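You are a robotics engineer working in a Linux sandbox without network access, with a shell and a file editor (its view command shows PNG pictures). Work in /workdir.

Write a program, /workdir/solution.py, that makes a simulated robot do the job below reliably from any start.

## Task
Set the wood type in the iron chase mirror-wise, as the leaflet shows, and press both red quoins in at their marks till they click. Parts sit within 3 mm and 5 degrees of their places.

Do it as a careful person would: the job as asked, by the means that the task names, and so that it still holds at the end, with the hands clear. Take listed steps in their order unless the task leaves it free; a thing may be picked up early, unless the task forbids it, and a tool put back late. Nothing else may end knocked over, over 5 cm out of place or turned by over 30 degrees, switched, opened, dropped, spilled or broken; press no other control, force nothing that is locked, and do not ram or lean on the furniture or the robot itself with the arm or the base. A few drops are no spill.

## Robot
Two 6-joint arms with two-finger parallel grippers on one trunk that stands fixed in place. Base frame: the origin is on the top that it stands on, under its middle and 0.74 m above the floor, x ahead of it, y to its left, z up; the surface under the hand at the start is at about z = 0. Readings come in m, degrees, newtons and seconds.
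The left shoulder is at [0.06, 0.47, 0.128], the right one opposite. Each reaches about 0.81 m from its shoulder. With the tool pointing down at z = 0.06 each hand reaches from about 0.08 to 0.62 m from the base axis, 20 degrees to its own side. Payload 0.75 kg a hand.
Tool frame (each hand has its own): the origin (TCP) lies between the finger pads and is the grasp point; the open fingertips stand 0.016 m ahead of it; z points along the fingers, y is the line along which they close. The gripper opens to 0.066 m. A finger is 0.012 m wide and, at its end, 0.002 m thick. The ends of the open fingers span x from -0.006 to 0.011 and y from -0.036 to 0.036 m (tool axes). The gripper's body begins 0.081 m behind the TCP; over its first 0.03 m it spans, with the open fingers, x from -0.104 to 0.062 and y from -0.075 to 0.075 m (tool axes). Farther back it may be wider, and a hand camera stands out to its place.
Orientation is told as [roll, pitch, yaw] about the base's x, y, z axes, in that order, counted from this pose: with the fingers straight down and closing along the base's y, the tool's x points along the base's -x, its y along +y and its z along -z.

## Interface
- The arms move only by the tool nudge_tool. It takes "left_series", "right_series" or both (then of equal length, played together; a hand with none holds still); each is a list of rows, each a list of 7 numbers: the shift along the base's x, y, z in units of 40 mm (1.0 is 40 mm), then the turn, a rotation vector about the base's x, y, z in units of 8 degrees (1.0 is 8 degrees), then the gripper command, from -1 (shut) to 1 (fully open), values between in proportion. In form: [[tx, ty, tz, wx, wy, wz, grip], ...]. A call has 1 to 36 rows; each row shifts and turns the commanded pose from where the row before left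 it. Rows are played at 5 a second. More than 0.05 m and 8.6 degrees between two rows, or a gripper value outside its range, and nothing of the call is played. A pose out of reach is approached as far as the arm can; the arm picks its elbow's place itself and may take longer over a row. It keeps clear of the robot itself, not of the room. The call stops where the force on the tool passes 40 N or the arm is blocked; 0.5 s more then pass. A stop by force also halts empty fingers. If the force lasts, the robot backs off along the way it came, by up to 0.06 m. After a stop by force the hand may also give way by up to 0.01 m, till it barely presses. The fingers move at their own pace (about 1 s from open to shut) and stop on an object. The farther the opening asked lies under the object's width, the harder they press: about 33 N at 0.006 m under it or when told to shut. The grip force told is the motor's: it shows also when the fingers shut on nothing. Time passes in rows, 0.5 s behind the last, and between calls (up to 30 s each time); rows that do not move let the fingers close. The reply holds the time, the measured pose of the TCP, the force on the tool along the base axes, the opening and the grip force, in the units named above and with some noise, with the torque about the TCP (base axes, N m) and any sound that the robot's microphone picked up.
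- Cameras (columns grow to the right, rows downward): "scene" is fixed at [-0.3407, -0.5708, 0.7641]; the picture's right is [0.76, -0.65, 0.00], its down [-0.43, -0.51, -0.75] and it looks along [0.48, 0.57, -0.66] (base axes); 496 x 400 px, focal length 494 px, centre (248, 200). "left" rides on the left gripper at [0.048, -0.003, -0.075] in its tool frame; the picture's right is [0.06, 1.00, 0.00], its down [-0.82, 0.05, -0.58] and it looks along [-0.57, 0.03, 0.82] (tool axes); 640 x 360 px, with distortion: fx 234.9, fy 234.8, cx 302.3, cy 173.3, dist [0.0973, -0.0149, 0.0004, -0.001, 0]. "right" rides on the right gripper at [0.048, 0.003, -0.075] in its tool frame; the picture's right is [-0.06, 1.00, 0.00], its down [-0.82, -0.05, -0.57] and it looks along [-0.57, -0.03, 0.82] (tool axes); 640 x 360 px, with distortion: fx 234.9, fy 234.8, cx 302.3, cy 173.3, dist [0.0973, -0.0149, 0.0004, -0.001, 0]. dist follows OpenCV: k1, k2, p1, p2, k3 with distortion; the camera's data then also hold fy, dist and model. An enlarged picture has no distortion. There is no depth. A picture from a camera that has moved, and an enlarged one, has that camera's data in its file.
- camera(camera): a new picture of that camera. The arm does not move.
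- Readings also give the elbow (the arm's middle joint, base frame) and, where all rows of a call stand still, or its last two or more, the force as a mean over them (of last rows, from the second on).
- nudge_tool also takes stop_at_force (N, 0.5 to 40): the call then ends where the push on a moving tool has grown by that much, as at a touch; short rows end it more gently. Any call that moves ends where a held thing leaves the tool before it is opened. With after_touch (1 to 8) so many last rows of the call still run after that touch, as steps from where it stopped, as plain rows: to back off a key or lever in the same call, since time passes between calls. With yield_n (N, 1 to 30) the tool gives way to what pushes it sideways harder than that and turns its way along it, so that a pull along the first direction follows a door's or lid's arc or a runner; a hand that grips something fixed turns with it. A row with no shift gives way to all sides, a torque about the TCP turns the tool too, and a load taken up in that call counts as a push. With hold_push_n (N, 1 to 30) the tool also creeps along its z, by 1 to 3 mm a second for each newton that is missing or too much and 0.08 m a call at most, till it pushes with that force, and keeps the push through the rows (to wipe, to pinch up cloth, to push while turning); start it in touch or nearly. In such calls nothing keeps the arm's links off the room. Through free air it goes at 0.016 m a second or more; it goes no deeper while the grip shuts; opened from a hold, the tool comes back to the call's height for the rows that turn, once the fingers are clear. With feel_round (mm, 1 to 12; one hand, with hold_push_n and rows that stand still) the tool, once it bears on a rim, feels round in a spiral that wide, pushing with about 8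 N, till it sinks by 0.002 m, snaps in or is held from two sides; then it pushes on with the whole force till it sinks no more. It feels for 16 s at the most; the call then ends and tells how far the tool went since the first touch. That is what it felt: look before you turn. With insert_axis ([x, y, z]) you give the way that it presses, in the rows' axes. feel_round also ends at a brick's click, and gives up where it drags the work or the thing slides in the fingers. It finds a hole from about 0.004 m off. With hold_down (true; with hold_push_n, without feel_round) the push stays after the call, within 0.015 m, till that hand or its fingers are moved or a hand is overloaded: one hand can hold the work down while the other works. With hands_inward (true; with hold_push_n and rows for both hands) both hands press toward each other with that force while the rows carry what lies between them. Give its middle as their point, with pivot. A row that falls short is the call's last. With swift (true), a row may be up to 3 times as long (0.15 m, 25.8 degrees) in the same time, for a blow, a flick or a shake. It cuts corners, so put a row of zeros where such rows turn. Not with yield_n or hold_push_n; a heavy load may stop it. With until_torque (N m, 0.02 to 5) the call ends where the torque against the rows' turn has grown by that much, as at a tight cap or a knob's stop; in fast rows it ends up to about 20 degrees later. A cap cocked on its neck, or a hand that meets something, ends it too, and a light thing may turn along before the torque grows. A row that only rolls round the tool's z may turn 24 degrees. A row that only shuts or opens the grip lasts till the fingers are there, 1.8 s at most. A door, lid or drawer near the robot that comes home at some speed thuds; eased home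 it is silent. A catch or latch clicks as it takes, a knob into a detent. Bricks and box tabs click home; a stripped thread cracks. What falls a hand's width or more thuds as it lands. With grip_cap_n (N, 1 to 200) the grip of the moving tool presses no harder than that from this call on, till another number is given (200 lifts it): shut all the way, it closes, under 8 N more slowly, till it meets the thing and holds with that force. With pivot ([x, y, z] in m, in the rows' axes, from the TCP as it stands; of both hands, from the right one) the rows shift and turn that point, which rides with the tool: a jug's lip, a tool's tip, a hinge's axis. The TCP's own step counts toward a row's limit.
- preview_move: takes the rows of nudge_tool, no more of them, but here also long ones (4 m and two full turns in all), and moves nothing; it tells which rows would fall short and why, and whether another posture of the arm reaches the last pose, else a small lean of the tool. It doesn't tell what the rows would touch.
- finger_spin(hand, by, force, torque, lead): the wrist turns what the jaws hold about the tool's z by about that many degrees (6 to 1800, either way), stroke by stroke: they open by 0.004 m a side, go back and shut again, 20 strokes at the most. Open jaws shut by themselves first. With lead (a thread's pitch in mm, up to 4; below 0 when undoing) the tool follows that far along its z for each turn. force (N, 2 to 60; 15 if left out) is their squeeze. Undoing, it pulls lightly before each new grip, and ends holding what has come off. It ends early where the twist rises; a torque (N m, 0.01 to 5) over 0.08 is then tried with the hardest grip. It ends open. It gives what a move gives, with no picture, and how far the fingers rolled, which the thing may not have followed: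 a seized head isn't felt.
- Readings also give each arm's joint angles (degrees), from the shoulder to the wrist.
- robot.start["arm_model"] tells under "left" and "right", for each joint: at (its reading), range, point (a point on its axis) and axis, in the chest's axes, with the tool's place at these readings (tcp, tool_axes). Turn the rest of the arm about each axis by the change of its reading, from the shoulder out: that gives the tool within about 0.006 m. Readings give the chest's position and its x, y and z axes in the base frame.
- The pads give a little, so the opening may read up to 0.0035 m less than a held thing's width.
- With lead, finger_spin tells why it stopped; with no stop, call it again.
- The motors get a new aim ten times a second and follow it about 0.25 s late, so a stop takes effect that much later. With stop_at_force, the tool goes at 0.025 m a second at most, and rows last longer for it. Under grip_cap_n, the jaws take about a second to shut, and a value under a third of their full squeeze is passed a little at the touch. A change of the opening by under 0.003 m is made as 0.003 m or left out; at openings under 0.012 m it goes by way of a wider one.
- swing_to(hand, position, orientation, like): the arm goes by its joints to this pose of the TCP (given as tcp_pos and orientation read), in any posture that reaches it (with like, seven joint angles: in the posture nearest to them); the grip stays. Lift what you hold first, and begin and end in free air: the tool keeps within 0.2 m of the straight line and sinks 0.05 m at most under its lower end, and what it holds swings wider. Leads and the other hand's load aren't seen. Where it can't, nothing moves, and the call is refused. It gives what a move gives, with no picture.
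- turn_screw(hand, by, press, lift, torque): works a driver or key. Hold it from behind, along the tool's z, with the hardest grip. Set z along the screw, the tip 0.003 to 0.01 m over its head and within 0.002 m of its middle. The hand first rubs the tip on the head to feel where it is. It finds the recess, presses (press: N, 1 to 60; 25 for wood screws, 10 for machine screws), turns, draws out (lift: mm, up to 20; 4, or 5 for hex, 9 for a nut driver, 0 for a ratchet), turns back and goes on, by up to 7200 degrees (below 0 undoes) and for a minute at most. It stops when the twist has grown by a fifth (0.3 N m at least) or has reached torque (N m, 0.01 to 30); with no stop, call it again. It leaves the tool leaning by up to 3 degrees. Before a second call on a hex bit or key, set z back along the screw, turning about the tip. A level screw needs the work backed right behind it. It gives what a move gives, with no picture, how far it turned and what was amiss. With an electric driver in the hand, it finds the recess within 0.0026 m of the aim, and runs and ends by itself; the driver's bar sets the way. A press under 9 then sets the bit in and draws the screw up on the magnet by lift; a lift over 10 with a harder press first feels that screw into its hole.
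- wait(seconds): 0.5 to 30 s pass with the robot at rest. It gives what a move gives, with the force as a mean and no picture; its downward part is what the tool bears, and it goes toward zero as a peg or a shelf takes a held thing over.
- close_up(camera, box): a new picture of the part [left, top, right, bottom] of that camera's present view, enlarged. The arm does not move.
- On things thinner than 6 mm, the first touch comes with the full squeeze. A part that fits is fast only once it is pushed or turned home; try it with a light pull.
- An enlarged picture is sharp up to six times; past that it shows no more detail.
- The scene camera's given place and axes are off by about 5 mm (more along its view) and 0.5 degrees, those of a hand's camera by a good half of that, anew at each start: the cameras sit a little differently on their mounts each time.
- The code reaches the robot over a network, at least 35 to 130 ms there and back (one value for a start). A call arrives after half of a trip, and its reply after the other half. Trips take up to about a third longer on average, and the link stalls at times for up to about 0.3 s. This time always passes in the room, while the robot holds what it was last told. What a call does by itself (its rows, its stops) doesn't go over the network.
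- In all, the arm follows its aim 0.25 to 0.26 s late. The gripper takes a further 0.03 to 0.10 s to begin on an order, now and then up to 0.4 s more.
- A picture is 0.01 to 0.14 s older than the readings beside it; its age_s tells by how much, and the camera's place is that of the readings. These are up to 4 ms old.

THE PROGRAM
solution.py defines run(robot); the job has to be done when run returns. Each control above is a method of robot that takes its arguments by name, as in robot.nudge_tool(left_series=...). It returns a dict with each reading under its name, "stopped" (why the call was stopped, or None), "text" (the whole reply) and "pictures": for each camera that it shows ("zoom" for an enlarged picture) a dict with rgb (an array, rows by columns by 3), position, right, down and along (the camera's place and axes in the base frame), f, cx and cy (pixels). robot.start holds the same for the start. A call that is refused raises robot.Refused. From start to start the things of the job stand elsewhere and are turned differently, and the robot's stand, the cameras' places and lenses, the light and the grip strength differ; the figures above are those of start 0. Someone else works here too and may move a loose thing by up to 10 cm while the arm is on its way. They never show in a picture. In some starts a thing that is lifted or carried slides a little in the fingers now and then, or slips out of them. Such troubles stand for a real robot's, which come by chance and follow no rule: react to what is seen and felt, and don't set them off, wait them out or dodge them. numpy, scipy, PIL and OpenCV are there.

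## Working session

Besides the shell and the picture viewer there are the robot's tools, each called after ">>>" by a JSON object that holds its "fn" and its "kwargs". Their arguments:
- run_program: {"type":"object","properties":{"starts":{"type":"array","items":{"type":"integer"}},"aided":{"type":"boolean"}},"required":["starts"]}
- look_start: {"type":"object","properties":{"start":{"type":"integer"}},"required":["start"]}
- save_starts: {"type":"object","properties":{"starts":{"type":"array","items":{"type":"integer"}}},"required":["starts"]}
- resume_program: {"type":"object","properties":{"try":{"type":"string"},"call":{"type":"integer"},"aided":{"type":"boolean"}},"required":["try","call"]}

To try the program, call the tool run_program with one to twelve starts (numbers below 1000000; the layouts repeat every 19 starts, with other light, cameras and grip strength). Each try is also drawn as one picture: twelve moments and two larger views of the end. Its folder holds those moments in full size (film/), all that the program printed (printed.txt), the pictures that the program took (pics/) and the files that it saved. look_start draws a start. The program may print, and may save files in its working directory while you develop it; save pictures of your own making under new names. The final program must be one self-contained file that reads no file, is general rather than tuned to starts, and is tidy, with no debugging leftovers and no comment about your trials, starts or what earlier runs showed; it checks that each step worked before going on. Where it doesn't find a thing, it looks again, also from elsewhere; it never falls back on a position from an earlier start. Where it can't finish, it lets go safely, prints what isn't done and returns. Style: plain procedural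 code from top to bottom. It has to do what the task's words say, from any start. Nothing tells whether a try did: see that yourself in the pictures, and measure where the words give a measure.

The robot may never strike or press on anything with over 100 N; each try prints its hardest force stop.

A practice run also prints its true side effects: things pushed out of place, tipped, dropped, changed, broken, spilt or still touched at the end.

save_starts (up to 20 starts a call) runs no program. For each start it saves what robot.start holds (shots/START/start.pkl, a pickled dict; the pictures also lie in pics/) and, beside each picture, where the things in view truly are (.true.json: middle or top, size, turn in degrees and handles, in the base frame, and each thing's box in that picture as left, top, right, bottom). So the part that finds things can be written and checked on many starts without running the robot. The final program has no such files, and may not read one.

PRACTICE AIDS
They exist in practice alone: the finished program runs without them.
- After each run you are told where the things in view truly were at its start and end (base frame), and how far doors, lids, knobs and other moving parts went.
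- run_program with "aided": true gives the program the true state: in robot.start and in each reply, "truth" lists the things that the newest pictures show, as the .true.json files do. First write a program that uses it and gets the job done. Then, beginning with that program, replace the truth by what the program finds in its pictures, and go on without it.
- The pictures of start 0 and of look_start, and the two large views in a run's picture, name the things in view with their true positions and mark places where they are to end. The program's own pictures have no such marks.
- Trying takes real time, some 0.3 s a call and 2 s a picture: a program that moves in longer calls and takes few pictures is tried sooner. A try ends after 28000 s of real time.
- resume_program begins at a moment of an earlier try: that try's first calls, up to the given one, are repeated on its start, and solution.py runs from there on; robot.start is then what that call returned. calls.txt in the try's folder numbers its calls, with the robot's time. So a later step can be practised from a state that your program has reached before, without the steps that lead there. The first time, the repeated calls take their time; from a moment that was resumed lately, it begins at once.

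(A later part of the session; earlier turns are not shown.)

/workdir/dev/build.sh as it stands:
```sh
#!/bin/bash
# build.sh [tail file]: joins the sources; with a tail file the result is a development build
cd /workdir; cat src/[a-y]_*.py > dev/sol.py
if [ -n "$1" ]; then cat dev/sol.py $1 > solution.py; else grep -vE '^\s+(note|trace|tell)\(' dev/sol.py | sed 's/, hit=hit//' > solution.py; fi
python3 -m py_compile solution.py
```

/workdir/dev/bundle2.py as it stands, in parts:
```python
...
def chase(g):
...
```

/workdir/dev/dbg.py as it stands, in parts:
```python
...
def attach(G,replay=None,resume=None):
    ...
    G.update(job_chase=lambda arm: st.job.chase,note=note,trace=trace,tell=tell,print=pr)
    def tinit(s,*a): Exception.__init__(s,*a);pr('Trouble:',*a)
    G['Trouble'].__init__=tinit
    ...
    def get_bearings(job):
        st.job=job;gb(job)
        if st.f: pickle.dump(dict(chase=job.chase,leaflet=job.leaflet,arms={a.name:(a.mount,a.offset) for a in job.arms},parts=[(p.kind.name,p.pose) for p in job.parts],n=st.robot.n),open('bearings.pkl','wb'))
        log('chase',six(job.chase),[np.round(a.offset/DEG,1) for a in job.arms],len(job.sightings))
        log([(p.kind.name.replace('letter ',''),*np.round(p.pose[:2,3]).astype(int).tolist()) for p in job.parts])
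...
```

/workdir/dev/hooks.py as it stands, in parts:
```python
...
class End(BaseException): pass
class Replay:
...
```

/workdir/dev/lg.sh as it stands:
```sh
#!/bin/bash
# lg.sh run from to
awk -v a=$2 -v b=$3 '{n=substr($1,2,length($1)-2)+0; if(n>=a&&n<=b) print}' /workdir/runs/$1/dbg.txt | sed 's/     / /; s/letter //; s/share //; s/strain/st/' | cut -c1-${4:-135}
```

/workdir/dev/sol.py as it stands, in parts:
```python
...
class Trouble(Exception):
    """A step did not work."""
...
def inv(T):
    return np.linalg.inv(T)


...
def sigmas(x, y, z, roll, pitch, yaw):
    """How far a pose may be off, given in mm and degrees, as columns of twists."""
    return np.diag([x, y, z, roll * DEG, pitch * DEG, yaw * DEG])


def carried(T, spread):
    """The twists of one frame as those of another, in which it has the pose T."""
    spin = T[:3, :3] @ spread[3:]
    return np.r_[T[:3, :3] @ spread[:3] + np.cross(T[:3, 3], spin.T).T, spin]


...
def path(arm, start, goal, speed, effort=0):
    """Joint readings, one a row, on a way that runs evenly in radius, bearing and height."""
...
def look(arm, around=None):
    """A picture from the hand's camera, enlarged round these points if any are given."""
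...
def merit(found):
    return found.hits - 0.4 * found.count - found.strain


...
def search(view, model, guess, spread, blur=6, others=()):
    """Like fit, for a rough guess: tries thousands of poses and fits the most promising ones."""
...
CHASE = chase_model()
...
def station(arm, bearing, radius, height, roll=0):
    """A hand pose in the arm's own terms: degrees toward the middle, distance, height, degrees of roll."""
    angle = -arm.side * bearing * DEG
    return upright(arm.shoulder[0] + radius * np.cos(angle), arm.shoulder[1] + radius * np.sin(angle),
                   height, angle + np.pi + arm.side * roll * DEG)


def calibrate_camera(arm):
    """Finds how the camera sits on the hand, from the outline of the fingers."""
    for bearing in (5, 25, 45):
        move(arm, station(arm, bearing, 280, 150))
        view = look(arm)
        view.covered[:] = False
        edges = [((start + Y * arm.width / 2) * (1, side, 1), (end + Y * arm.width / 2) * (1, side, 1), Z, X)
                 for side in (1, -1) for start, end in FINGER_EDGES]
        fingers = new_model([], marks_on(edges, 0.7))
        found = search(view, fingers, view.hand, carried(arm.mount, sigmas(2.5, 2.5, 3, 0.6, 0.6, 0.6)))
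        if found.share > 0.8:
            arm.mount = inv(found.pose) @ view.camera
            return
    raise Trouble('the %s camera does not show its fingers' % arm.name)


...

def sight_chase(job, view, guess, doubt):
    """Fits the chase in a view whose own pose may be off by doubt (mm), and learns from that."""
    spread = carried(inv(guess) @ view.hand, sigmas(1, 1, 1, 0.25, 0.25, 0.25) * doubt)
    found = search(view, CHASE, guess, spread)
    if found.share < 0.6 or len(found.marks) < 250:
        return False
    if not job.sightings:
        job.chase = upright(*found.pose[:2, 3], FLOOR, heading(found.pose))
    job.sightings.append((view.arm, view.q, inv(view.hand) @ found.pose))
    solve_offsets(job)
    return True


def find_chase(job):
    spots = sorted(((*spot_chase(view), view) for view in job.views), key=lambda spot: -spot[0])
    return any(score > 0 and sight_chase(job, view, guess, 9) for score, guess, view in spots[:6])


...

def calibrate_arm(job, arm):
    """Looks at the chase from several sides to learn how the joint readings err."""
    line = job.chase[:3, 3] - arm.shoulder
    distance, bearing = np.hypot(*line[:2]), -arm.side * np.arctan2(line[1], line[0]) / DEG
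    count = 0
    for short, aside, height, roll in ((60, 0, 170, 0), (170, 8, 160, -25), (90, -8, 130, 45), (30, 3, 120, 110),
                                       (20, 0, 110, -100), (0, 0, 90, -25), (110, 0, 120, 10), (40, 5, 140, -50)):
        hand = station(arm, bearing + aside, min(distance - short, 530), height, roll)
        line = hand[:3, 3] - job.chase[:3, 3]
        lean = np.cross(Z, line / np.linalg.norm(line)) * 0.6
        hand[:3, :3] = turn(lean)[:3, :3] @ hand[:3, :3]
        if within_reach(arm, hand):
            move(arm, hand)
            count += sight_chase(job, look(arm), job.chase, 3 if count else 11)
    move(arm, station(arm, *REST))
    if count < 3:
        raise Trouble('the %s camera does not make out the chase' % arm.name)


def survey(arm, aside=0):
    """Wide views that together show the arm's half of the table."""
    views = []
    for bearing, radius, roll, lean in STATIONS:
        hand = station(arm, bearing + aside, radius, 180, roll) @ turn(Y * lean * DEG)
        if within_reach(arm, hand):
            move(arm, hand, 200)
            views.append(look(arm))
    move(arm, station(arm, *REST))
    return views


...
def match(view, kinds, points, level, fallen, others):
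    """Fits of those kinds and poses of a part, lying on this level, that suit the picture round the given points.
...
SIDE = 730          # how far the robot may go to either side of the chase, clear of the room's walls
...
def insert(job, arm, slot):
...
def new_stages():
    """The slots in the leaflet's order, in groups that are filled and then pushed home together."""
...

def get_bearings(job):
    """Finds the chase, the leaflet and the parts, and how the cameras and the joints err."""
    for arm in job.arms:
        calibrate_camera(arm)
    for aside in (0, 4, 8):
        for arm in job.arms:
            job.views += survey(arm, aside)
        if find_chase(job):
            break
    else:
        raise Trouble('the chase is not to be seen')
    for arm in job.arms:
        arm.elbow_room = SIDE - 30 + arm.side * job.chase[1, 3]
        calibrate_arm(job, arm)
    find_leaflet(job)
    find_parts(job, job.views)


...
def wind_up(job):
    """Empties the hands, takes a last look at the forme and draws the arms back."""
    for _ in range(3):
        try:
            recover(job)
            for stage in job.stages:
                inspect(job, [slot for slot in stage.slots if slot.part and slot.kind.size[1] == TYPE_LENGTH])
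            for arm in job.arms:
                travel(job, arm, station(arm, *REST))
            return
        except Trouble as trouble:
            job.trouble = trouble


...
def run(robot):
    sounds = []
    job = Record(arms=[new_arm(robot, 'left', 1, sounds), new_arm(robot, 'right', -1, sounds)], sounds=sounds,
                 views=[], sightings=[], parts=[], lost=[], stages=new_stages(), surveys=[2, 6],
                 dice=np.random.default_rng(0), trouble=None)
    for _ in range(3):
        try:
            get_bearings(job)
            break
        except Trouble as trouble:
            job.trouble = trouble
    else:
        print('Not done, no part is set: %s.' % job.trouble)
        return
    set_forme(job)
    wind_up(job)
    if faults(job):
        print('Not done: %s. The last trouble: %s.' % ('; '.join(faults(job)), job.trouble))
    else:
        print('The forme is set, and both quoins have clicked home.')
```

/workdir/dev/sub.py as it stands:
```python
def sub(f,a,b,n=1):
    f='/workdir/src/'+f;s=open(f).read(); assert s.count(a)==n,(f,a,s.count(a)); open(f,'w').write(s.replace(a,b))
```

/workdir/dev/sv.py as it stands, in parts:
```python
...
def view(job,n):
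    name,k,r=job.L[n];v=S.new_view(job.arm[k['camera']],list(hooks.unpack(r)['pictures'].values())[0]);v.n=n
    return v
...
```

```bash
cd /workdir && python3 - <<'EOF'
import sys;sys.path.insert(0,'dev')
from sub import sub
sub('d_chase.py','''def sight_chase(job, view, guess, doubt):
    """Fits the chase in a view whose own pose may be off by doubt (mm), and learns from that."""
    spread = carried(inv(guess) @ view.hand, sigmas(1, 1, 1, 0.25, 0.25, 0.25) * doubt)
    found = search(view, CHASE, guess, spread)
    if found.share < 0.6 or len(found.marks) < 250:
        return False
''','''def seek_chase(view, guess, doubt):
    """Fits the chase in a view whose own pose may be off by doubt (mm)."""
    return search(view, CHASE, guess, carried(inv(guess) @ view.hand, sigmas(1, 1, 1, 0.25, 0.25, 0.25) * doubt))


def add_sighting(job, view, found):
    """Learns from a fit of the chase, if it is a good one."""
    if found.share < 0.5 or len(found.marks) < 250:
        return False
''')
sub('d_chase.py','''    return any(score > 0 and sight_chase(job, view, guess, 9) for score, guess, view in spots[:6])
''','''    fits = [(view, seek_chase(view, guess, 9)) for score, guess, view in spots[:8] if score > 0]
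    if not fits or not add_sighting(job, *max(fits, key=lambda one: merit(one[1]))):
        raise Trouble('the chase is not to be seen')
''')
sub('d_chase.py','''def calibrate_arm(job, arm):''','''def calibrate_arm(job, arm, beside):''')
sub('d_chase.py','''station(arm, bearing + aside, min(distance - short, 530), height, roll)''','''station(arm, bearing + aside - beside, min(distance - short, 530), height, roll)''')
sub('d_chase.py','''            count += sight_chase(job, look(arm), job.chase, 3 if count else 11)
''','''            view = look(arm)
            count += add_sighting(job, view, seek_chase(view, job.chase, max(11 - 5 * count, 3)))
''')
sub('d_chase.py','def survey(arm, aside=0):','def survey(arm, aside):')
sub('i_run.py','''def get_bearings(job):
    """Finds the chase, the leaflet and the parts, and how the cameras and the joints err."""
    for arm in job.arms:
        calibrate_camera(arm)
    for aside in (0, 4, 8):
        for arm in job.arms:
            job.views += survey(arm, aside)
        if find_chase(job):
            break
    else:
        raise Trouble('the chase is not to be seen')
    for arm in job.arms:
        arm.elbow_room = SIDE - 30 + arm.side * job.chase[1, 3]
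        calibrate_arm(job, arm)
''','''def get_bearings(job, aside):
    """Finds the chase, the leaflet and the parts, and how the cameras and the joints err.

    The views are taken this many degrees aside of their usual places.
    """
    for arm in job.arms:
        calibrate_camera(arm)
    job.views, job.sightings = [view for arm in job.arms for view in survey(arm, aside)], []
    find_chase(job)
    for arm in job.arms:
        arm.elbow_room = SIDE - 30 + arm.side * job.chase[1, 3]
        calibrate_arm(job, arm, aside / 2)
''')
sub('i_run.py','''    for _ in range(3):
        try:
            get_bearings(job)
''','''    for aside in (0, 4, 8):
        try:
            get_bearings(job, aside)
''')
sub('i_run.py','''                 views=[], sightings=[], parts=[], lost=[], stages=new_stages(), surveys=[2, 6],
                 dice=np.random.default_rng(0), trouble=None)''','''                 parts=[], lost=[], stages=new_stages(), surveys=[2, 6], dice=np.random.default_rng(0), trouble=None)''')
EOF
sed -i 's/    def get_bearings(job):/    def get_bearings(job,aside):/; s/st.job=job;gb(job)/st.job=job;gb(job,aside)/' dev/dbg.py
dev/build.sh dev/t4.py; cat > dev/r9.py <<'EOF'
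import sys;sys.path.insert(0,'/workdir/dev')
import hooks,numpy as np,types,cv2,pickle,re
import sol as S
for run in sys.argv[1:]:
    R=hooks.Replay(run);J=[]
    def stop(job): J.append(job);raise hooks.End('ok')
    S.set_forme=stop
    try: S.run(R)
    except hooks.End as e: print(run,R.n,e,end=' ')
    if J:
        job=J[0];print(len(job.sightings),job.chase[:2,3].round(1),len(job.parts),' '.join(sorted(p.kind.name.replace('letter ','').replace(' spacer','').replace(' reglet','') for p in job.parts)),flush=True)
EOF
python3 dev/r9.py 029_start1043 029_start1034 028_start44 028_start41 029_start1008 029_start1016 029_start1021 > /tmp/o1 & python3 dev/r9.py 029_start1012 029_start1039 029_start1003 028_start34 029_start1025 029_start1030 028_start106 > /tmp/o2; wait; cat /tmp/o1 /tmp/o2
```

```text
029_start1043 112 ok 17 [239.2  51.2] 19 & E I K N O P P R S S T T narrow quoin quoin thick thin wide
029_start1034 112 ok 17 [289.6  -4.9] 19 & E I K N O P P R S S T T narrow quoin quoin thick thin wide
028_start44 112 ok 17 [292.9 -49.2] 19 & E I K N O P P R S S T T narrow quoin quoin thick thin wide
028_start41 112 ok 17 [285.9   1.4] 19 & E I K N O P P R S S T T narrow quoin quoin thick thin wide
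029_start1008 112 ok 17 [285.2   2.3] 19 & E I K N O P P R S S T T narrow quoin quoin thick thin wide
029_start1016 112 ok 17 [ 285.1 -101.1] 19 & E I K N O P P R S S T T narrow quoin quoin thick thin wide
029_start1021 112 ok 17 [286.2  -1.1] 19 & E I K N O P P R S S T T narrow quoin quoin thick thin wide
029_start1012 112 ok 17 [289.2  51. ] 19 & E I K N O P P R S S T T narrow quoin quoin thick thin wide
029_start1039 112 ok 17 [283.8  -6.2] 19 & E I K N O P P R S S T T narrow quoin quoin thick thin wide
029_start1003 112 ok 17 [ 231.1 -150.2] 19 & E I K N O P P R S S T T narrow quoin quoin thick thin wide
028_start34 112 ok 17 [ 231.1 -151.1] 19 & E I K N O P P R S S T T narrow quoin quoin thick thin wide
029_start1025 112 ok 17 [288.1  -3. ] 19 & E I K N O P P R S S T T narrow quoin quoin thick thin wide
029_start1030 112 ok 17 [287.9   2.2] 19 & E I K N O P P R S S T T narrow quoin quoin thick thin wide
028_start106 112 ok 17 [ 283.  -101.8] 19 & E I K N O P P R S S T T narrow quoin quoin thick thin wide
```

```bash
cd /workdir && cat src/f_plan.py
```

```text
# ---------------------------------------------------------------- planning

HOVER = 45          # how far above its grip the hand comes and goes
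PASSING = 36        # how far the jaws open when a part is passed from hand to hand
SIDE = 730          # how far the robot may go to either side of the chase, clear of the room's walls
FINGER_POINTS = np.array([(x, y, z) for z in (0, 5, 10, 16, 23, 32, 45, 60)
                          for x in np.linspace(-5 - 0.36 * z, 5 + 0.2 * z, 3) for y in (0.1 * z, 2 + 0.45 * z)]
                         + [(27, 24, 61), (-32, 36, 75), (18, 30, 84)])
BODY_POINTS = np.array([(x, y * side, z) for side in (1, -1) for x, y, z in (
    (62, 21, 79), (75, 21, 98), (75, 21, 140), (25, 75, 97), (-35, 75, 97), (25, 75, 130), (-35, 75, 130),
    (-72, 45, 97), (-108, 18, 97), (-108, 18, 135), (30, 35, 190), (-30, 35, 190), (30, 30, 250), (-30, 30, 250))])


def hand_points(opening):
    finger = FINGER_POINTS + Y * opening / 2
    return np.r_[finger, finger * (1, -1, 1), BODY_POINTS]


def stacked(solids):
    return np.array([np.resize(solid, (10, 4)) for solid in solids])


def clearance(points, solids):
    """For each point, how far it is from the nearest of the stacked solids at least."""
    return (solids[..., :3] @ points.T - solids[..., 3:]).max(1).min(0)


def room_without(job, part):
    """The solids that the hand has to keep off while it deals with this part."""
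    sides = [prism(rect(-900, 900, y, y + 500), 0, 900, shift(y=job.chase[1, 3]))[0] for y in (SIDE, -SIDE - 500)]
    return stacked(solids_of(other for other in job.parts if other is not part) + grown([job.leaflet], 8) + sides
                   + [moved(job.chase, solid) for solid in CHASE.solids] + grown(TRUNK, 10))


def hand_room(hand, opening, room):
    points = apply(hand, hand_points(opening))
    body = len(BODY_POINTS)
    gaps = clearance(points, room)
    return min(gaps[:-body].min(), gaps[-body:].min() - 7, points[-body:, 2].min() - 7)


def trunk_room(hand, opening):
    return clearance(apply(hand, hand_points(opening)), stacked(TRUNK)).min()


def awkwardness(arm, hand):
    """How badly a pose suits the arm; infinite where it is out of reach."""
    q = joints_to(arm, shift(z=HOVER) @ hand)
    if not in_range(arm, q, 4.5 * DEG):
        return np.inf
    _, _, elbow, _, pitch, roll = q / DEG
    excess = np.array([(55 - elbow) / 12, (35 - pitch) / 12, (pitch - 105) / 8, (abs(roll) - 145) / 12,
                       tilt_of(hand) / DEG / 22])
    return (excess.clip(0) ** 2).sum()


def cost_at(arm, hand, opening, room):
    cost = awkwardness(arm, hand)
    if cost == np.inf:
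        return cost
    gap = hand_room(hand, opening, room)
    return cost + (max(0, 11 - gap) / 4) ** 2 if gap > 1 else np.inf


def route(job, arm, goal):
    """The stops of a way through free air to the goal, drawn in and lifted as far as need be."""
    room = room_without(job, arm.load and arm.load.part)

    def gap(hand):
        gaps = [hand_room(hand, arm.opening if arm.load is None else arm.width, room)]
        if arm.load:
            points = apply(hand @ inv(arm.load.grip), part_points(arm.load.part.kind))
            gaps += [clearance(points, room).min(), points[:, 2].min()]
        return min(gaps)

    def drawn_in(hand, reach, lift):
        line = (hand[:3, 3] - arm.shoulder) * (1, 1, 0)
        radius = np.linalg.norm(line)
        return shift(*line * (np.clip(radius, 240, reach) / radius - 1) + Z * lift) @ hand

    enough = min(9, gap(arm.hand) - 1, gap(goal) - 1)
    best = (-np.inf, [goal])
    for detour in (None, (480, 25), (400, 25), (320, 25), (400, 80), (280, 80)):
        stops = [drawn_in(hand, *detour) for hand in (arm.hand, goal) if detour] + [goal]
        if all(within_reach(arm, stop) for stop in stops):
            hands = [hand_at(arm, q) for start, end in zip([arm.hand] + stops, stops)
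                     for q in path(arm, start, end, 70)]
            least = min(gap(hand) if trunk_room(hand, arm.width) > 30 or apart(hand, goal)[0] < 90
                        or apart(hand, arm.hand)[0] < 90 else 0 for hand in hands)
            if least >= enough:
                return stops
            best = max(best, (least, stops), key=lambda one: one[0])
    return best[1]


def go_round(job, arm, goal):
    for stop in route(job, arm, goal):
        move(arm, stop, 120 if arm.load else 200)


def travel(job, arm, goal):
    """Takes the hand to the goal, once the other hand is out of the way."""
    for other in job.arms:
        if other is not arm and apart(other.hand, station(other, *REST))[0] > 30:
            go_round(job, other, station(other, *REST))
    go_round(job, arm, goal)


def allowed(arm, hand, opening):
    """Whether the robot, which keeps clear of itself, lets the hand go there."""
    if trunk_room(hand, opening) > 40:
        return True
    line = (hand[:3, 3] - arm.shoulder) * (1, 1, 0)
    stops = [shift(*line * (300 / np.linalg.norm(line) - 1) + Z * 90) @ hand, shift(z=HOVER) @ hand, hand]
    aims = [tool_at(arm, q) for start, end in zip([arm.hand] + stops, stops) for q in path(arm, start, end, 500)]
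    rows = [row[:6] + [2 * opening / OPEN - 1] for row in rows_for(arm, aims, 10)]
    return 'short' not in arm.robot.preview_move(**{arm.name + '_series': rows})['text']


def span(kind, grip):
    """The part's width between the jaws."""
    return abs(grip[:3, 1]) @ kind.size


def open_for(kind, grip):
    return min(span(kind, grip) + 14, OPEN)


def setting_grips(kind):
    """The grips (the hand in the part's frame) with which a part can go into the chase."""
    height = 14 if kind is QUOIN else kind.size[2] / 2 - 0.5
    leans = (0, 10, -10) + (20, -20) * (kind is not QUOIN and kind is not THICK)
    return [shift(z=height + 0.04 * abs(lean)) @ turn(Z * yaw) @ turn(Y * lean * DEG)
            for yaw in (0, np.pi) for lean in leans]


def lies_flat(kind, pose):
    """Whether the part is a reglet on its side, which one hand alone cannot stand up."""
    return kind.long and abs(pose[2, 2]) < 0.5


def moving_grips(kind, pose, depth):
    """The grips, this far below its top at the most, with which a part can be lifted from wherever it lies."""
    grips = []
    up = pose[2, :3]
    for jaws in np.r_[np.eye(3), -np.eye(3)]:
        if abs(jaws) @ kind.size < 50 and abs(jaws @ up) < 0.6:
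            level = np.eye(4)
            level[:3, 0] = np.cross(jaws, up) / np.linalg.norm(np.cross(jaws, up))
            level[:3, 1:3] = np.c_[jaws, np.cross(level[:3, 0], jaws)]
            half = abs(level[:3, 2]) @ kind.size / 2
            height, leans = max(2 * half - depth, half, 7.5), (0, 15, -15, -27, 38, -36, 47)
            if lies_flat(kind, pose):
                height, leans = 3, leans[:3]
            level[:3, 3] = kind.middle[:3, 3] + level[:3, 2] * (height - half)
            grips += [level @ turn(Y * lean * DEG) for lean in leans]
    return grips


def uprightness(kind, pose):
    """The part's pose, told in that one of its like-looking ways which stands most upright."""
    return max((pose @ half for half in kind.turns), key=lambda T: round(T[2, 2], 3))


def free_rests(job, kind, room, count, up):
    """Poses on free table in which a part could be put down, each with a cost for being cramped.

    The part either keeps this one of its directions up, or is turned a quarter toward upright.
    """
    faces = [turn(axis * np.pi / 2) for axis in (0 * X, X, -X, Y, -Y, 2 * Y)]
    now = max(faces, key=lambda face: face[2, :3] @ up)
    faces = [grounded(kind, face @ inv(kind.middle)) for face in faces
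             if face is now or 0.5 < face[2, 2] - now[2, 2] < 1.5]
    points = part_points(kind)
    for _ in range(12 * count):
        x, y, yaw = job.dice.uniform(30, 480), job.dice.normal(0, 170), job.dice.uniform(-np.pi, np.pi)
        pose = upright(x, y, 0, yaw) @ faces[job.dice.integers(len(faces))]
        corners = apply(pose, points)
        gap = clearance(corners, room).min()
        if gap > 12 and corners[:, 0].min() > 0 and abs(y) < 450:
            yield pose, (max(0, 28 - gap) / 10) ** 2
            count -= 1
            if not count:
                return


def endings_for(job, kind, place, failed=()):
    """The arms and grips that can hold a part at this place in the chase, the best first."""
    outside = stacked(grown([job.leaflet], 15) + grown(TRUNK, 32))
    endings = []
    for arm in job.arms:
        for grip in setting_grips(kind):
            hand = job.chase @ place @ grip
            cost = cost_at(arm, hand, span(kind, grip) + 5, outside) + awkwardness(arm, hand)
            endings += [(cost + distrust(failed, arm, grip), arm, grip, half) for half in kind.turns[:2]]
    return sorted(endings, key=lambda ending: ending[0])


def distrust(failed, arm, grip):
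    """A cost for an arm and a grip with which more than one of these steps has failed."""
    return 5 * max(0, sum(step.arm is arm and apart(step.grip, grip)[1] < 3 * DEG for step in failed) - 1)


def plan(job, part, place, failed):
    """The next step for a part: an arm, a grip, and a pose on the table if it has to be put down on its way."""
    kind = part.kind
    part.pose = uprightness(kind, part.pose)
    room = room_without(job, part)
    endings = endings_for(job, kind, place, failed)

    def straight_in(pose, ask):
        best = Record(cost=np.inf)
        for cost, arm, grip, half in endings if pose[2, 2] > 0.98 else ():
            if cost < best.cost:
                hand, opening = pose @ half @ grip, open_for(kind, grip)
                cost += cost_at(arm, hand, opening, room)
                if cost < best.cost and (allowed(arm, hand, opening) if ask else trunk_room(hand, opening) > 32):
                    best = Record(cost=cost, arm=arm, grip=grip, opening=opening, half=half, rest=None)
        return best

    def outlook(pose):
        if pose[2, 2] > 0.98:
            return min(straight_in(pose, False).cost, 25 + abs(pose[1, 3]) / 40)
        righting = [cost_at(arm, pose @ grip, open_for(kind, grip), room) for grip in moving_grips(kind, pose, 13)
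                    if tilt_of(grip) < tilt_of(pose) - 25 * DEG for arm in job.arms]
        return 32 - 20 * pose[2, 2] + min(righting + [18])

    best = straight_in(part.pose, True)
    if best.cost < 6:
        return best
    for spare, depth, brush in ((14, 13, 0), (7, 8, 0), (5, 7, 2)):
        picks = [(cost_at(arm, part.pose @ grip, span(kind, grip) + spare, room - (0, 0, 0, brush))
                  + distrust(failed, arm, grip), arm, grip)
                 for arm in job.arms for grip in moving_grips(kind, part.pose, depth)]
        picks = [(cost, arm, grip) for cost, arm, grip in sorted(picks, key=lambda pick: pick[0])
                 if cost < np.inf and allowed(arm, part.pose @ grip, span(kind, grip) + spare)]
        if picks and lies_flat(kind, part.pose):
            cost, arm, grip = picks[0]
            return Record(cost=cost, arm=arm, grip=grip, opening=span(kind, grip) + spare, half=np.eye(4), rest=None)
        rests = [(cramp + 5 + outlook(pose), pose)
                 for pose, cramp in free_rests(job, kind, room, 400 * bool(picks), part.pose[2, :3])]
        for ahead, pose in sorted(rests, key=lambda rest: rest[0]):
            for cost, arm, grip in picks:
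                if cost + ahead >= best.cost:
                    break
                put = way_down(arm, kind, grip, pose, room)
                if cost + ahead + put.cost < best.cost:
                    best = Record(cost=cost + ahead + put.cost, arm=arm, grip=grip, opening=span(kind, grip) + spare,
                                  half=np.eye(4), rest=put)
        if best.cost < np.inf:
            return best
    part.barred = True
    raise Trouble('no hand can get at the %s' % kind.name)


def way_down(arm, kind, grip, pose, room):
    """How to let go of a part so that it comes to lie in this pose; it may tip the last few degrees."""
    best = Record(cost=np.inf)
    lean = np.arctan2(-(pose @ grip)[2, 0], (pose @ grip)[2, 2]) / DEG
    if abs((pose @ grip)[2, 1]) > 0.1:
        return best
    for tip in (0, 8, 15) if abs(lean) > 30 else (0,):
        if -40 < lean - tip * np.sign(lean) < 52:
            release = grounded(kind, pose @ grip @ turn(-Y * tip * np.sign(lean) * DEG) @ inv(grip))
            hand, opening = release @ grip, open_for(kind, grip)
            cost = cost_at(arm, hand, opening, room) + (tip / 10) ** 2
            if cost < best.cost and trunk_room(hand, opening) > 32:
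                best = Record(cost=cost, pose=pose, release=release)
    return best


def meeting(job, giver, taker):
    """Where, over free table, a reglet is best held out edge up, and the two grips: a hand on either slope of it."""
    kind, room = giver.load.part.kind, room_without(job, giver.load.part)
    helds = [half @ giver.load.grip for half in kind.turns if (half @ giver.load.grip)[1, 2] > 0.5]
    grips = [shift(60 * end, 0, 5) @ turn(Y * end * 20 * DEG) @ turn(Z * yaw) for end in (1, -1) for yaw in (0, np.pi)]
    best = Record(cost=np.inf)
    for rest, cramp in free_rests(job, kind, room, 400, Z):
        pose = shift(z=70) @ rest @ turn(X * np.pi / 4)
        for held, grip in ((held, grip) for held in helds for grip in grips):
            wrists = apply(pose @ held, PALM * Z) - apply(pose @ grip, PALM * Z)
            if giver.side * wrists[1] > 120 and held[0, 2] * grip[0, 3] < 5:
                cost = cramp + sum(cost_at(arm, pose @ hand, PASSING, room) + 50 * (trunk_room(pose @ hand, OPEN) < 50)
                                   for arm, hand in ((giver, held), (taker, grip)))
                if cost < best.cost:
                    best = Record(cost=cost, pose=pose, held=held, grip=grip)
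    if best.cost == np.inf:
        raise Trouble('there is no room to pass the %s from hand to hand' % kind.name)
    return best
```

```bash
cd /workdir && grep -H "Trouble" runs/02[0-9]*/printed.txt | grep -v "028_start4[14]" | sed 's#runs/##; s#/printed.txt##; s/Trouble: //' | cut -c1-130; ls runs | wc -l
```

```text
020_start2:    raise Trouble('the %s arm was stopped: %s' % (arm.name, reply['stopped'] or 'out of reach'))
020_start2:<run_path>.the left arm was stopped: stopped in row 8 (left hand): the force on the tool passed its limit at 40 N (the 
021_start1:[377] the letter N is not where it was
021_start1:_pickle.PicklingError: Can't pickle <class '<run_path>.Trouble'>: import of module '<run_path>' failed
021_start4:[138] the wide spacer is not where it was
021_start4:_pickle.PicklingError: Can't pickle <class '<run_path>.Trouble'>: import of module '<run_path>' failed
021_start5:[562] the right arm was stopped: stopped in row 5 (right hand): the force on the tool passed its limit at 40 N (the rea
021_start5:_pickle.PicklingError: Can't pickle <class '<run_path>.Trouble'>: import of module '<run_path>' failed
021_start7:[492] a place is out of the reach of the left arm
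021_start7:_pickle.PicklingError: Can't pickle <class '<run_path>.Trouble'>: import of module '<run_path>' failed
022_start3:    raise Trouble('the %s arm was stopped: %s' % (arm.name, reply['stopped'] or 'out of reach'))
022_start3:<run_path>.the left arm was stopped: stopped in row 12 (left hand): the arm was blocked (hand on the other arm); the co
023_start10:[364] the right arm was stopped: out of reach
023_start10:[459] the letter N lies otherwise than thought
023_start11:[322] the thin reglet is not where it was
023_start11:[339] the thin reglet is not where it was
023_start11:[602] something is in the way of the right hand
023_start11:[614] the right arm was stopped: stopped in row 9 (right hand): the force on the tool passed its limit at 40 N (the re
023_start12:[419] the letter N lies otherwise than thought
023_start13:[115] the letter & is not where it was
023_start14:[372] the letter N lies otherwise than thought
023_start7:[493] a place is out of the reach of the left arm
023_start9:[471] no hand can get at the letter I
023_start9:[471] no hand can get at the letter I
023_start9:[471] no hand can get at the letter I
023_start9:[471] no hand can get at the letter I
023_start9:[471] no hand can get at the letter I
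023_start9:[471] no hand can get at the letter I
023_start9:[471] no hand can get at the letter I
023_start9:[471] no hand can get at the letter I
023_start9:[471] no hand can get at the letter I
023_start9:[471] no hand can get at the letter I
023_start9:[471] no hand can get at the letter I
023_start9:[471] no hand can get at the letter I
025_start106:[144] the right arm was stopped: out of reach
025_start106:[161] the right arm was stopped: out of reach
025_start106:[809] the quoin does not go down into its place
025_start106:[867] the quoin does not go down into its place
025_start106:[926] the quoin does not go down into its place
025_start106:[1009] the right arm was stopped: stopped in row 6 (right hand): the force on the tool passed its limit at 40 N (the 
025_start16:[460] the letter R is not where it was
025_start17:[317] the narrow spacer is not where it was
025_start18:[604] the quoin is not where it was
025_start34:[15] the left arm was stopped: stopped in row 4 (left hand): the arm was blocked (upper arm on something outside); the
025_start34:[30] the left arm was stopped: stopped in row 4 (left hand): the arm was blocked (upper arm on something outside); the
025_start34:[45] the left arm was stopped: stopped in row 4 (left hand): the arm was blocked (upper arm on something outside); the
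025_start38:[375] the letter N lies otherwise than thought
025_start38:[533] the right arm was stopped: stopped in row 6 (right hand): the held thing left the tool; the commanded pose is no
025_start38:[576] the right arm was stopped: stopped in row 8 (right hand): the held thing left the tool; the commanded pose is no
025_start38:[636] the right arm was stopped: stopped in row 6 (right hand): the held thing left the tool; the commanded pose is no
025_start46:[307] the narrow spacer is not where it was
028_start106:[142] the right arm was stopped: out of reach
028_start106:[558] the letter P is not where it was
028_start34:[442] the letter K lies otherwise than thought
029_start1003:[420] the letter N lies otherwise than thought
029_start1008:[247] the letter P is not where it was
029_start1021:[375] the letter N is not where it was
029_start1021:[391] the letter N lies otherwise than thought
029_start1025:[325] the narrow spacer is not where it was
029_start1034:[112] the right camera does not make out the chase
029_start1034:[542] the letter N lies otherwise than thought
029_start1034:[599] the letter R is not where it was
029_start1034:[752] the thick reglet is not where it was set down
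029_start1043:[112] the right camera does not make out the chase
029_start1043:[338] the chase is not to be seen
029_start1043:[564] the chase is not to be seen
92
```

```bash
cd /workdir && cat dev/t9.py; cat runs/028_start41/printed.txt runs/028_start44/printed.txt | cut -c1-170; dev/lg.sh 025_start38 520 640 150
```

```text
import sys, os; sys.path.insert(0,'/workdir/dev')
import hooks, dbg
hooks.LIMIT[0]=1800
CHAOS={'41':{'thin reglet':(70,0),'letter S':(0,45),'wide spacer':(0,50),'letter I':(0,40),'thick reglet':(65,0)},
       '44':{'letter &':(50,0),'thin reglet':(-70,0),'narrow spacer':(0,-45),'letter N':(0,-50),'letter T':(55,20)}}
_pick=pick_up
def pick_up(job,part,step,todo=CHAOS.get(os.getcwd().split('start')[-1],{})):
    _pick(job,part,step)
    if part.kind.name in todo:
        arm=step.arm;a,b=todo.pop(part.kind.name)
        P=arm.hand@inv(arm.load.grip)
        for s in (1,-1):
            H=shift(z=15)@P@turn(X*a*s*DEG)@turn(Y*b*s*DEG)@arm.load.grip
            if cost_at(arm,shift(z=-20)@H,40,room_without(job,part))<60 and trunk_room(H,66)>40:
                move(arm,H,80);break
        set_jaws(arm,66);set_jaws(arm,0)
        raise Trouble('CHAOS dropped '+part.kind.name)
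dbg.attach(globals())
[149] Trouble: CHAOS dropped wide spacer
[188] Trouble: the letter S is not where it was
[216] Trouble: CHAOS dropped letter S
[337] Trouble: CHAOS dropped thin reglet
[490] Trouble: the letter N lies otherwise than thought
[526] Trouble: CHAOS dropped letter I
[728] Trouble: CHAOS dropped thick reglet
[903] The forme is set, and both quoins have clicked home.
[124] Trouble: CHAOS dropped letter &
[143] Trouble: the letter & is not where it was
[271] Trouble: CHAOS dropped letter T
[371] Trouble: CHAOS dropped thin reglet
[475] Trouble: CHAOS dropped narrow spacer
[570] Trouble: CHAOS dropped letter N
[865] The forme is set, and both quoins have clicked home.
[522] chase  0.91 n 210 st 0.1 | -0.1 0.8 -0.1 0.1 -0.1 0.0
[522] place narrow spacer 0.94 n 122 st 0.7 | -11.3 78.3 0.1 0.1 -0.1 -89.4
[522] place S 0.79 n 334 st 4.7 | -11.3 56.4 0.7 0.3 -0.2 -89.8
[522] place T 0.73 n 327 st 7.3 | -11.1 30.5 0.8 0.4 -0.4 -89.9
[522] place N 0.76 n 387 st 6.1 | -10.9 1.8 0.7 0.3 -0.7 -89.8
[522] place I 0.76 n 248 st 4.3 | -10.8 -21.3 0.4 0.3 -0.2 -89.8
[522] place R 0.77 n 362 st 7.7 | -10.8 -43.0 0.9 0.5 -0.5 -89.6
[522] place P 0.81 n 315 st 6.7 | -10.7 -71.9 0.9 0.1 -0.6 -90.0
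[522] thick reglet 53.2 -241.3 1.3 1.6 0.3 82.6 right cost 0.0 grip 0.0 0.0 11.0 0.0 0.0 0.0  t 1138
[526] identify thick reglet 0.74 n 415 st 0.9 | 54.6 -241.2 -0.5 -0.5 0.1 82.8
[528] second thick reglet 0.81 n 270 st 0.3 | 54.4 -240.8 -0.6 -0.2 -0.5 -97.3
[532] grip thick reglet 0.92 n 216 st 0.4 | moved -0.1 -0.0 -0.1 -0.1 -0.2 0.0 | grip 0.5 0.0 10.6 0.1 0.2 -0.0 w 11.7
[533] !! Trouble: the right arm was stopped: stopped in row 6 (right hand): the held thing left the tool; the commanded pose is now the measured one
[548] thick reglet 101.6 -190.9 6.5 69.2 -69.5 -69.7 right cost 55.0 grip -0.0 1.0 8.0 -90.0 -0.1 0.1 via 198.2 -210.6 6.3 79.6 -49.9 -49.9 t 1181
[551] identify thick reglet 0.76 n 418 st 0.4 | 102.6 -190.3 5.8 69.1 -69.7 -69.4
[553] second thick reglet 0.85 n 279 st 5.9 | 102.2 -188.8 4.1 69.2 -69.7 -69.7
[557] grip thick reglet 0.91 n 217 st 0.0 | moved 0.2 -0.0 -0.0 0.0 0.1 -0.1 | grip -0.3 0.0 8.0 -90.0 -0.3 0.4 w 14.7
[560] grip thick reglet 0.93 n 217 st 0.0 | moved 0.1 0.0 -0.0 -0.0 0.1 -0.0 | grip -0.4 0.1 8.0 -90.0 -0.3 0.4 w 14.7
[566] thick reglet 198.3 -212.3 6.3 79.6 -49.9 -49.9 right cost 55.0 grip 0.0 1.2 8.0 0.0 127.3 127.3 via 99.1 -151.4 6.3 89.5 -10.9 -10.9 t 1205
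[570] identify thick reglet 0.91 n 376 st 3.6 | 198.2 -214.5 4.3 79.2 -50.2 -49.0
[572] second thick reglet 0.88 n 269 st 0.9 | 199.0 -214.6 4.2 79.1 -50.3 -48.8
[576] !! Trouble: the right arm was stopped: stopped in row 8 (right hand): the held thing left the tool; the commanded pose is now the measured one
[590] thick reglet 163.5 -225.8 6.5 56.4 83.9 86.4 right cost 55.0 grip 0.0 1.0 8.0 0.2 127.2 127.2 via 173.5 -182.9 6.3 39.3 102.9 102.9 t 1251
[593] identify thick reglet 0.80 n 376 st 2.9 | 162.5 -226.3 4.2 57.2 83.6 86.9
[595] second thick reglet 0.87 n 273 st 0.2 | 162.6 -226.4 4.2 57.1 83.7 86.9
[599] grip thick reglet 0.95 n 221 st 0.4 | moved -0.2 0.1 0.0 -0.1 -0.6 0.2 | grip -1.3 1.0 7.9 0.6 -127.3 -127.1 w 15.0
[602] grip thick reglet 0.96 n 222 st 0.1 | moved -0.1 0.0 0.0 -0.1 -0.1 -0.0 | grip -1.4 1.0 7.9 0.7 -127.4 -127.0 w 15.0
[608] thick reglet 174.3 -184.5 6.3 39.3 102.9 102.9 right cost 55.0 grip 0.0 1.2 8.0 0.0 127.3 127.3 via 59.5 -251.7 6.3 57.7 84.9 84.9 t 1274
[611] identify thick reglet 0.73 n 384 st 0.5 | 172.9 -186.0 6.2 39.3 102.9 102.9
[613] second thick reglet 0.78 n 273 st 1.6 | 172.5 -186.1 5.1 39.5 102.8 102.9
[617] grip thick reglet 0.91 n 217 st 0.9 | moved 0.4 0.0 -0.1 -0.0 -0.3 -0.1 | grip -0.0 1.2 8.0 -0.0 -127.2 -127.1 w 14.7
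[620] grip thick reglet 0.94 n 218 st 0.3 | moved -0.3 -0.0 -0.1 -0.0 -0.1 -0.0 | grip -0.3 1.2 8.0 0.1 -127.2 -127.1 w 14.7
[628] thick reglet 59.7 -254.0 6.3 57.7 84.9 84.9 right cost 55.0 grip 0.0 1.2 8.0 0.0 127.3 127.3 via 393.4 -259.6 6.3 42.7 100.0 100.0 t 1295
[631] identify thick reglet 0.79 n 376 st 2.4 | 58.3 -255.4 4.2 58.3 84.7 85.3
[633] second thick reglet 0.85 n 275 st 0.6 | 58.0 -254.9 3.6 58.3 84.7 85.3
[636] !! Trouble: the right arm was stopped: stopped in row 6 (right hand): the held thing left the tool; the commanded pose is now the measured one
```

```bash
cd /workdir && cat > dev/r10.py <<'EOF'
import glob,re,numpy as np,sys
for f in sorted(glob.glob('/workdir/runs/%s*/dbg.txt'%sys.argv[1])):
    out=[];n=0
    for l in open(f):
        m=re.match(r'\[(\d+)\]\s+grip (.*?) share.*moved (.*?) \|',l)
        if m:
            v=np.array(m[3].split(),float);n+=1
            if abs(v[:3]).max()>2.2 or abs(v[3:]).max()>4: out.append('%s:%s(%.1f,%.1f,%.0f°)'%(m[1],m[2].replace('letter ','')[:5],v[0],v[2],v[4]))
    print(f.split('/')[3],n,' '.join(out[:9]))
EOF
python3 dev/r10.py '02[3589]'
```

```text
023_start1 40 194:T(-2.6,-0.3,-0°) 383:N(-0.9,-3.8,2°)
023_start10 42 395:S(-0.6,-3.3,2°)
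023_start11 48 230:T(2.4,-0.6,-1°) 557:R(3.3,-0.1,-0°) 709:quoin(2.3,-0.4,-0°) 765:quoin(3.1,-0.4,-0°)
023_start12 46 
023_start13 38 
023_start14 40 
023_start4 42 
023_start5 42 
023_start7 48 470:R(0.7,-3.7,0°) 493:P(-4.5,-1.4,33°) 496:P(-0.8,-3.3,-0°) 640:quoin(-2.4,-0.0,0°)
023_start9 26 
025_start106 69 367:thin (-4.3,-0.0,4°) 787:quoin(-0.6,3.7,-2°) 799:quoin(-0.5,3.2,-0°) 813:quoin(-0.5,2.8,0°) 844:quoin(-0.7,4.4,-1°) 857:quoin(-0.5,2.7,-0°) 870:quoin(-0.8,3.3,-0°) 899:quoin(-0.5,2.9,-0°) 914:quoin(-0.5,3.4,-0°)
025_start16 44 
025_start17 38 493:P(-1.1,-6.8,-1°)
025_start18 44 
025_start21 42 273:thin (2.6,-0.1,0°) 403:N(0.0,-3.8,1°) 657:quoin(2.4,0.4,0°)
025_start34 0 
025_start38 47 772:thick(-2.7,-0.1,-1°)
025_start41 42 561:thick(-2.4,-0.1,-1°)
025_start44 40 511:thick(-6.7,0.2,-4°)
025_start46 36 546:thick(-5.4,-1.1,-2°)
028_start106 48 238:T(-2.6,-0.4,-0°) 291:O(-2.3,-0.2,-0°)
028_start34 47 316:thin (4.7,-0.2,2°) 331:thin (-4.0,0.1,3°) 647:thick(3.7,-0.1,-6°)
028_start41 49 724:thick(-6.0,-0.5,-2°)
028_start44 50 369:thin (-8.9,0.8,3°) 412:thin (-2.6,-0.1,-0°) 726:thick(-7.2,-0.4,-4°)
029_start1003 46 293:thin (4.3,-0.3,1°)
029_start1008 40 
029_start1012 42 
029_start1016 46 417:N(-0.1,-4.8,2°)
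029_start1021 42 
029_start1025 44 
029_start1030 42 
029_start1034 40 717:thick(-7.7,-0.8,-2°) 849:quoin(-1.0,0.6,9°) 859:quoin(-0.7,0.6,6°)
029_start1039 38 398:N(-2.3,0.2,-0°)
029_start1043 0 
```

```bash
cd /workdir && for a in "029_start1016 405 430" "025_start17 483 505" "025_start21 392 410" "023_start7 462 500" "029_start1034 840 865"; do echo "== $a"; dev/lg.sh $a 125; done; cat runs/027_start38/printed.txt
```

```text
== 029_start1016 405 430
[405] chase  0.85 n 256 st 0.1 | -0.0 0.2 0.0 -0.1 -0.0 0.1
[406] place T 0.80 n 340 st 3.7 | -20.1 30.5 0.7 0.3 -0.1 -89.8
[406] N 216.8 -311.0 0.3 0.1 -0.9 9.3 right cost 0.0 grip 0.0 0.0 11.0 0.0 0.0 0.0  t 1056
[409] identify N 0.82 n 438 st 0.7 | 216.2 -311.8 0.3 0.2 -0.3 9.2
[411] second N 0.90 n 397 st 1.2 | 216.0 -312.0 -0.1 0.3 -0.5 9.1
[415] grip N 0.94 n 304 st 0.8 | moved 1.3 0.1 -0.1 -0.1 0.2 0.0 | grip -1.2 -0.1 11.0 0.1 0.0 -0.0 w 41.1
[417] grip N 0.88 n 315 st 12.9 | moved -0.1 0.0 -4.8 0.2 2.4 -0.1 | grip -1.3 -0.1 15.8 -0.2 -2.4 0.1 w 41.1
[418] chase  0.82 n 200 st 0.0 | 0.0 0.1 -0.0 -0.1 -0.0 0.1
[423] low 2.9 0.0 2.5 0.2 0.1 -0.1
[424] left 0.4 0.2 3.0 -0.0 -0.3 -0.0
[425] down 0.5 0.7 0.3 0.3 -0.1 0.1
[430] chase  0.84 n 310 st 0.2 | -0.1 0.3 -0.0 -0.2 0.0 0.2
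== 025_start17 483 505
[484] identify P 0.91 n 289 st 0.8 | 193.0 446.8 0.3 0.0 0.1 -26.8
[486] second P 0.86 n 309 st 0.1 | 193.1 446.8 0.2 0.1 0.1 -26.8
[490] grip P 0.92 n 211 st 0.5 | moved 0.4 -0.0 0.1 0.1 -0.9 0.2 | grip -0.2 -0.0 11.7 22.0 -0.2 178.5 w 41.1
[493] grip P 0.84 n 223 st 21.6 | moved -1.1 0.1 -6.8 0.1 -0.8 -0.2 | grip 0.2 0.0 18.5 20.7 -0.3 178.8 w 41.0
[498] P 397.7 234.1 0.0 -0.0 -0.0 -148.3 left cost 0.0 grip 0.0 0.0 11.0 0.0 0.0 180.0  t 1098
[501] identify P 0.78 n 371 st 2.1 | 397.6 233.4 2.8 0.2 -0.7 -148.3
[503] second P 0.85 n 329 st 0.9 | 397.5 233.3 2.3 0.5 -0.6 -148.2
== 025_start21 392 410
[394] identify N 0.78 n 438 st 0.5 | 130.7 -10.6 0.1 0.3 0.1 -165.4
[396] second N 0.85 n 396 st 1.8 | 130.6 -10.2 -0.1 -0.3 0.0 -165.4
[401] grip N 0.89 n 308 st 0.2 | moved -0.0 0.1 -0.2 0.2 -0.3 -0.1 | grip -0.2 -0.1 11.8 -0.2 0.4 0.1 w 41.1
[403] grip N 0.90 n 316 st 7.1 | moved 0.0 0.1 -3.8 0.2 0.8 -0.1 | grip -0.2 -0.1 15.6 -0.4 -0.4 0.2 w 41.1
[404] chase  0.76 n 209 st 0.2 | -0.4 0.5 -0.5 -0.0 -0.1 0.1
[410] low 4.2 -0.8 3.2 -0.1 -0.1 -0.1
== 023_start7 462 500
[463] second R 0.85 n 386 st 1.0 | 480.7 -198.2 -2.1 0.7 0.1 143.9
[468] grip R 0.92 n 283 st 0.3 | moved 0.3 -0.0 -0.8 -0.0 -0.2 -0.0 | grip -0.2 0.0 11.9 0.0 10.2 0.0 w 41.2
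[470] grip R 0.90 n 297 st 6.4 | moved 0.7 0.1 -3.7 0.2 0.1 -0.1 | grip -0.2 -0.1 15.7 -0.2 10.0 0.1 w 41.2
[471] chase  0.83 n 235 st 0.7 | -1.2 0.2 -0.9 0.3 -0.1 0.2
[473] low 4.0 -1.0 2.5 -0.2 0.1 0.2
[474] left -1.2 -0.3 3.1 0.1 -0.1 0.0
[475] down -1.7 -0.5 0.1 -0.0 -0.0 -0.0
[480] chase  0.71 n 349 st 0.4 | -1.0 0.1 -1.2 0.0 -0.1 0.1
[481] place R 0.77 n 407 st 5.7 | -18.8 -43.8 0.4 0.1 -0.3 -89.8
[483] P 147.1 373.8 0.2 -0.5 0.1 16.2 left cost 8.1 grip 0.0 0.0 11.5 21.6 -21.6 88.1 via 138.3 21.1 0.0 0.0 0.0 38.3 t 1158
[487] identify P 0.87 n 289 st 0.4 | 145.8 372.4 0.7 -0.1 0.1 15.9
[489] second P 0.89 n 289 st 0.3 | 145.6 372.4 0.3 -0.1 0.1 16.0
[493] grip P 0.88 n 242 st 17.5 | moved -4.5 -0.2 -1.4 -1.2 32.6 0.7 | grip -0.1 0.9 17.0 47.7 -45.6 80.5 w 27.0
[493] !! Trouble: a place is out of the reach of the left arm
[496] grip P 0.88 n 245 st 7.2 | moved -0.8 0.1 -3.3 0.5 -0.1 -0.7 | grip -0.0 -1.6 19.3 47.0 -46.2 80.9 w 26.7
== 029_start1034 840 865
[840] grip quoin 0.83 n 281 st 0.1 | moved 0.1 0.0 0.0 -0.1 -0.4 -0.1 | grip -0.7 -0.1 15.3 -0.0 -0.5 0.2 w 42.9
[841] chase  0.68 n 190 st 1.0 | -1.4 -0.4 -0.2 0.4 0.2 -0.1
[844] near -2.9 -4.7 11.3 0.1 0.2 -0.1
[845] low 0.6 -4.7 8.8 0.1 -0.3 0.2
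[849] grip quoin 0.73 n 226 st 3.1 | moved -1.0 0.2 0.6 1.1 8.7 1.0 | grip 0.4 -0.2 14.8 -1.1 -9.3 -0.8 w 42.9
[850] chase  0.68 n 238 st 1.1 | -1.3 -0.5 -0.1 0.5 0.2 -0.0
[854] near -5.1 -5.3 10.6 0.0 0.2 0.2
[855] low -2.0 -4.8 8.8 0.2 -0.1 0.3
[859] grip quoin 0.78 n 223 st 16.4 | moved -0.7 0.0 0.6 0.5 5.8 0.4 | grip 1.2 -0.3 14.4 -1.6 -15.0 -1.2 w 42.9
[860] chase  0.56 n 108 st 1.0 | -1.0 -0.2 -0.3 0.5 0.1 -0.1
[863] near -0.3 -5.9 11.7 -0.1 0.0 0.1
[864] low 0.8 -6.4 2.5 -0.4 0.1 -0.1
[865] left 0.7 -1.1 4.4 -7.0 0.1 0.1
```

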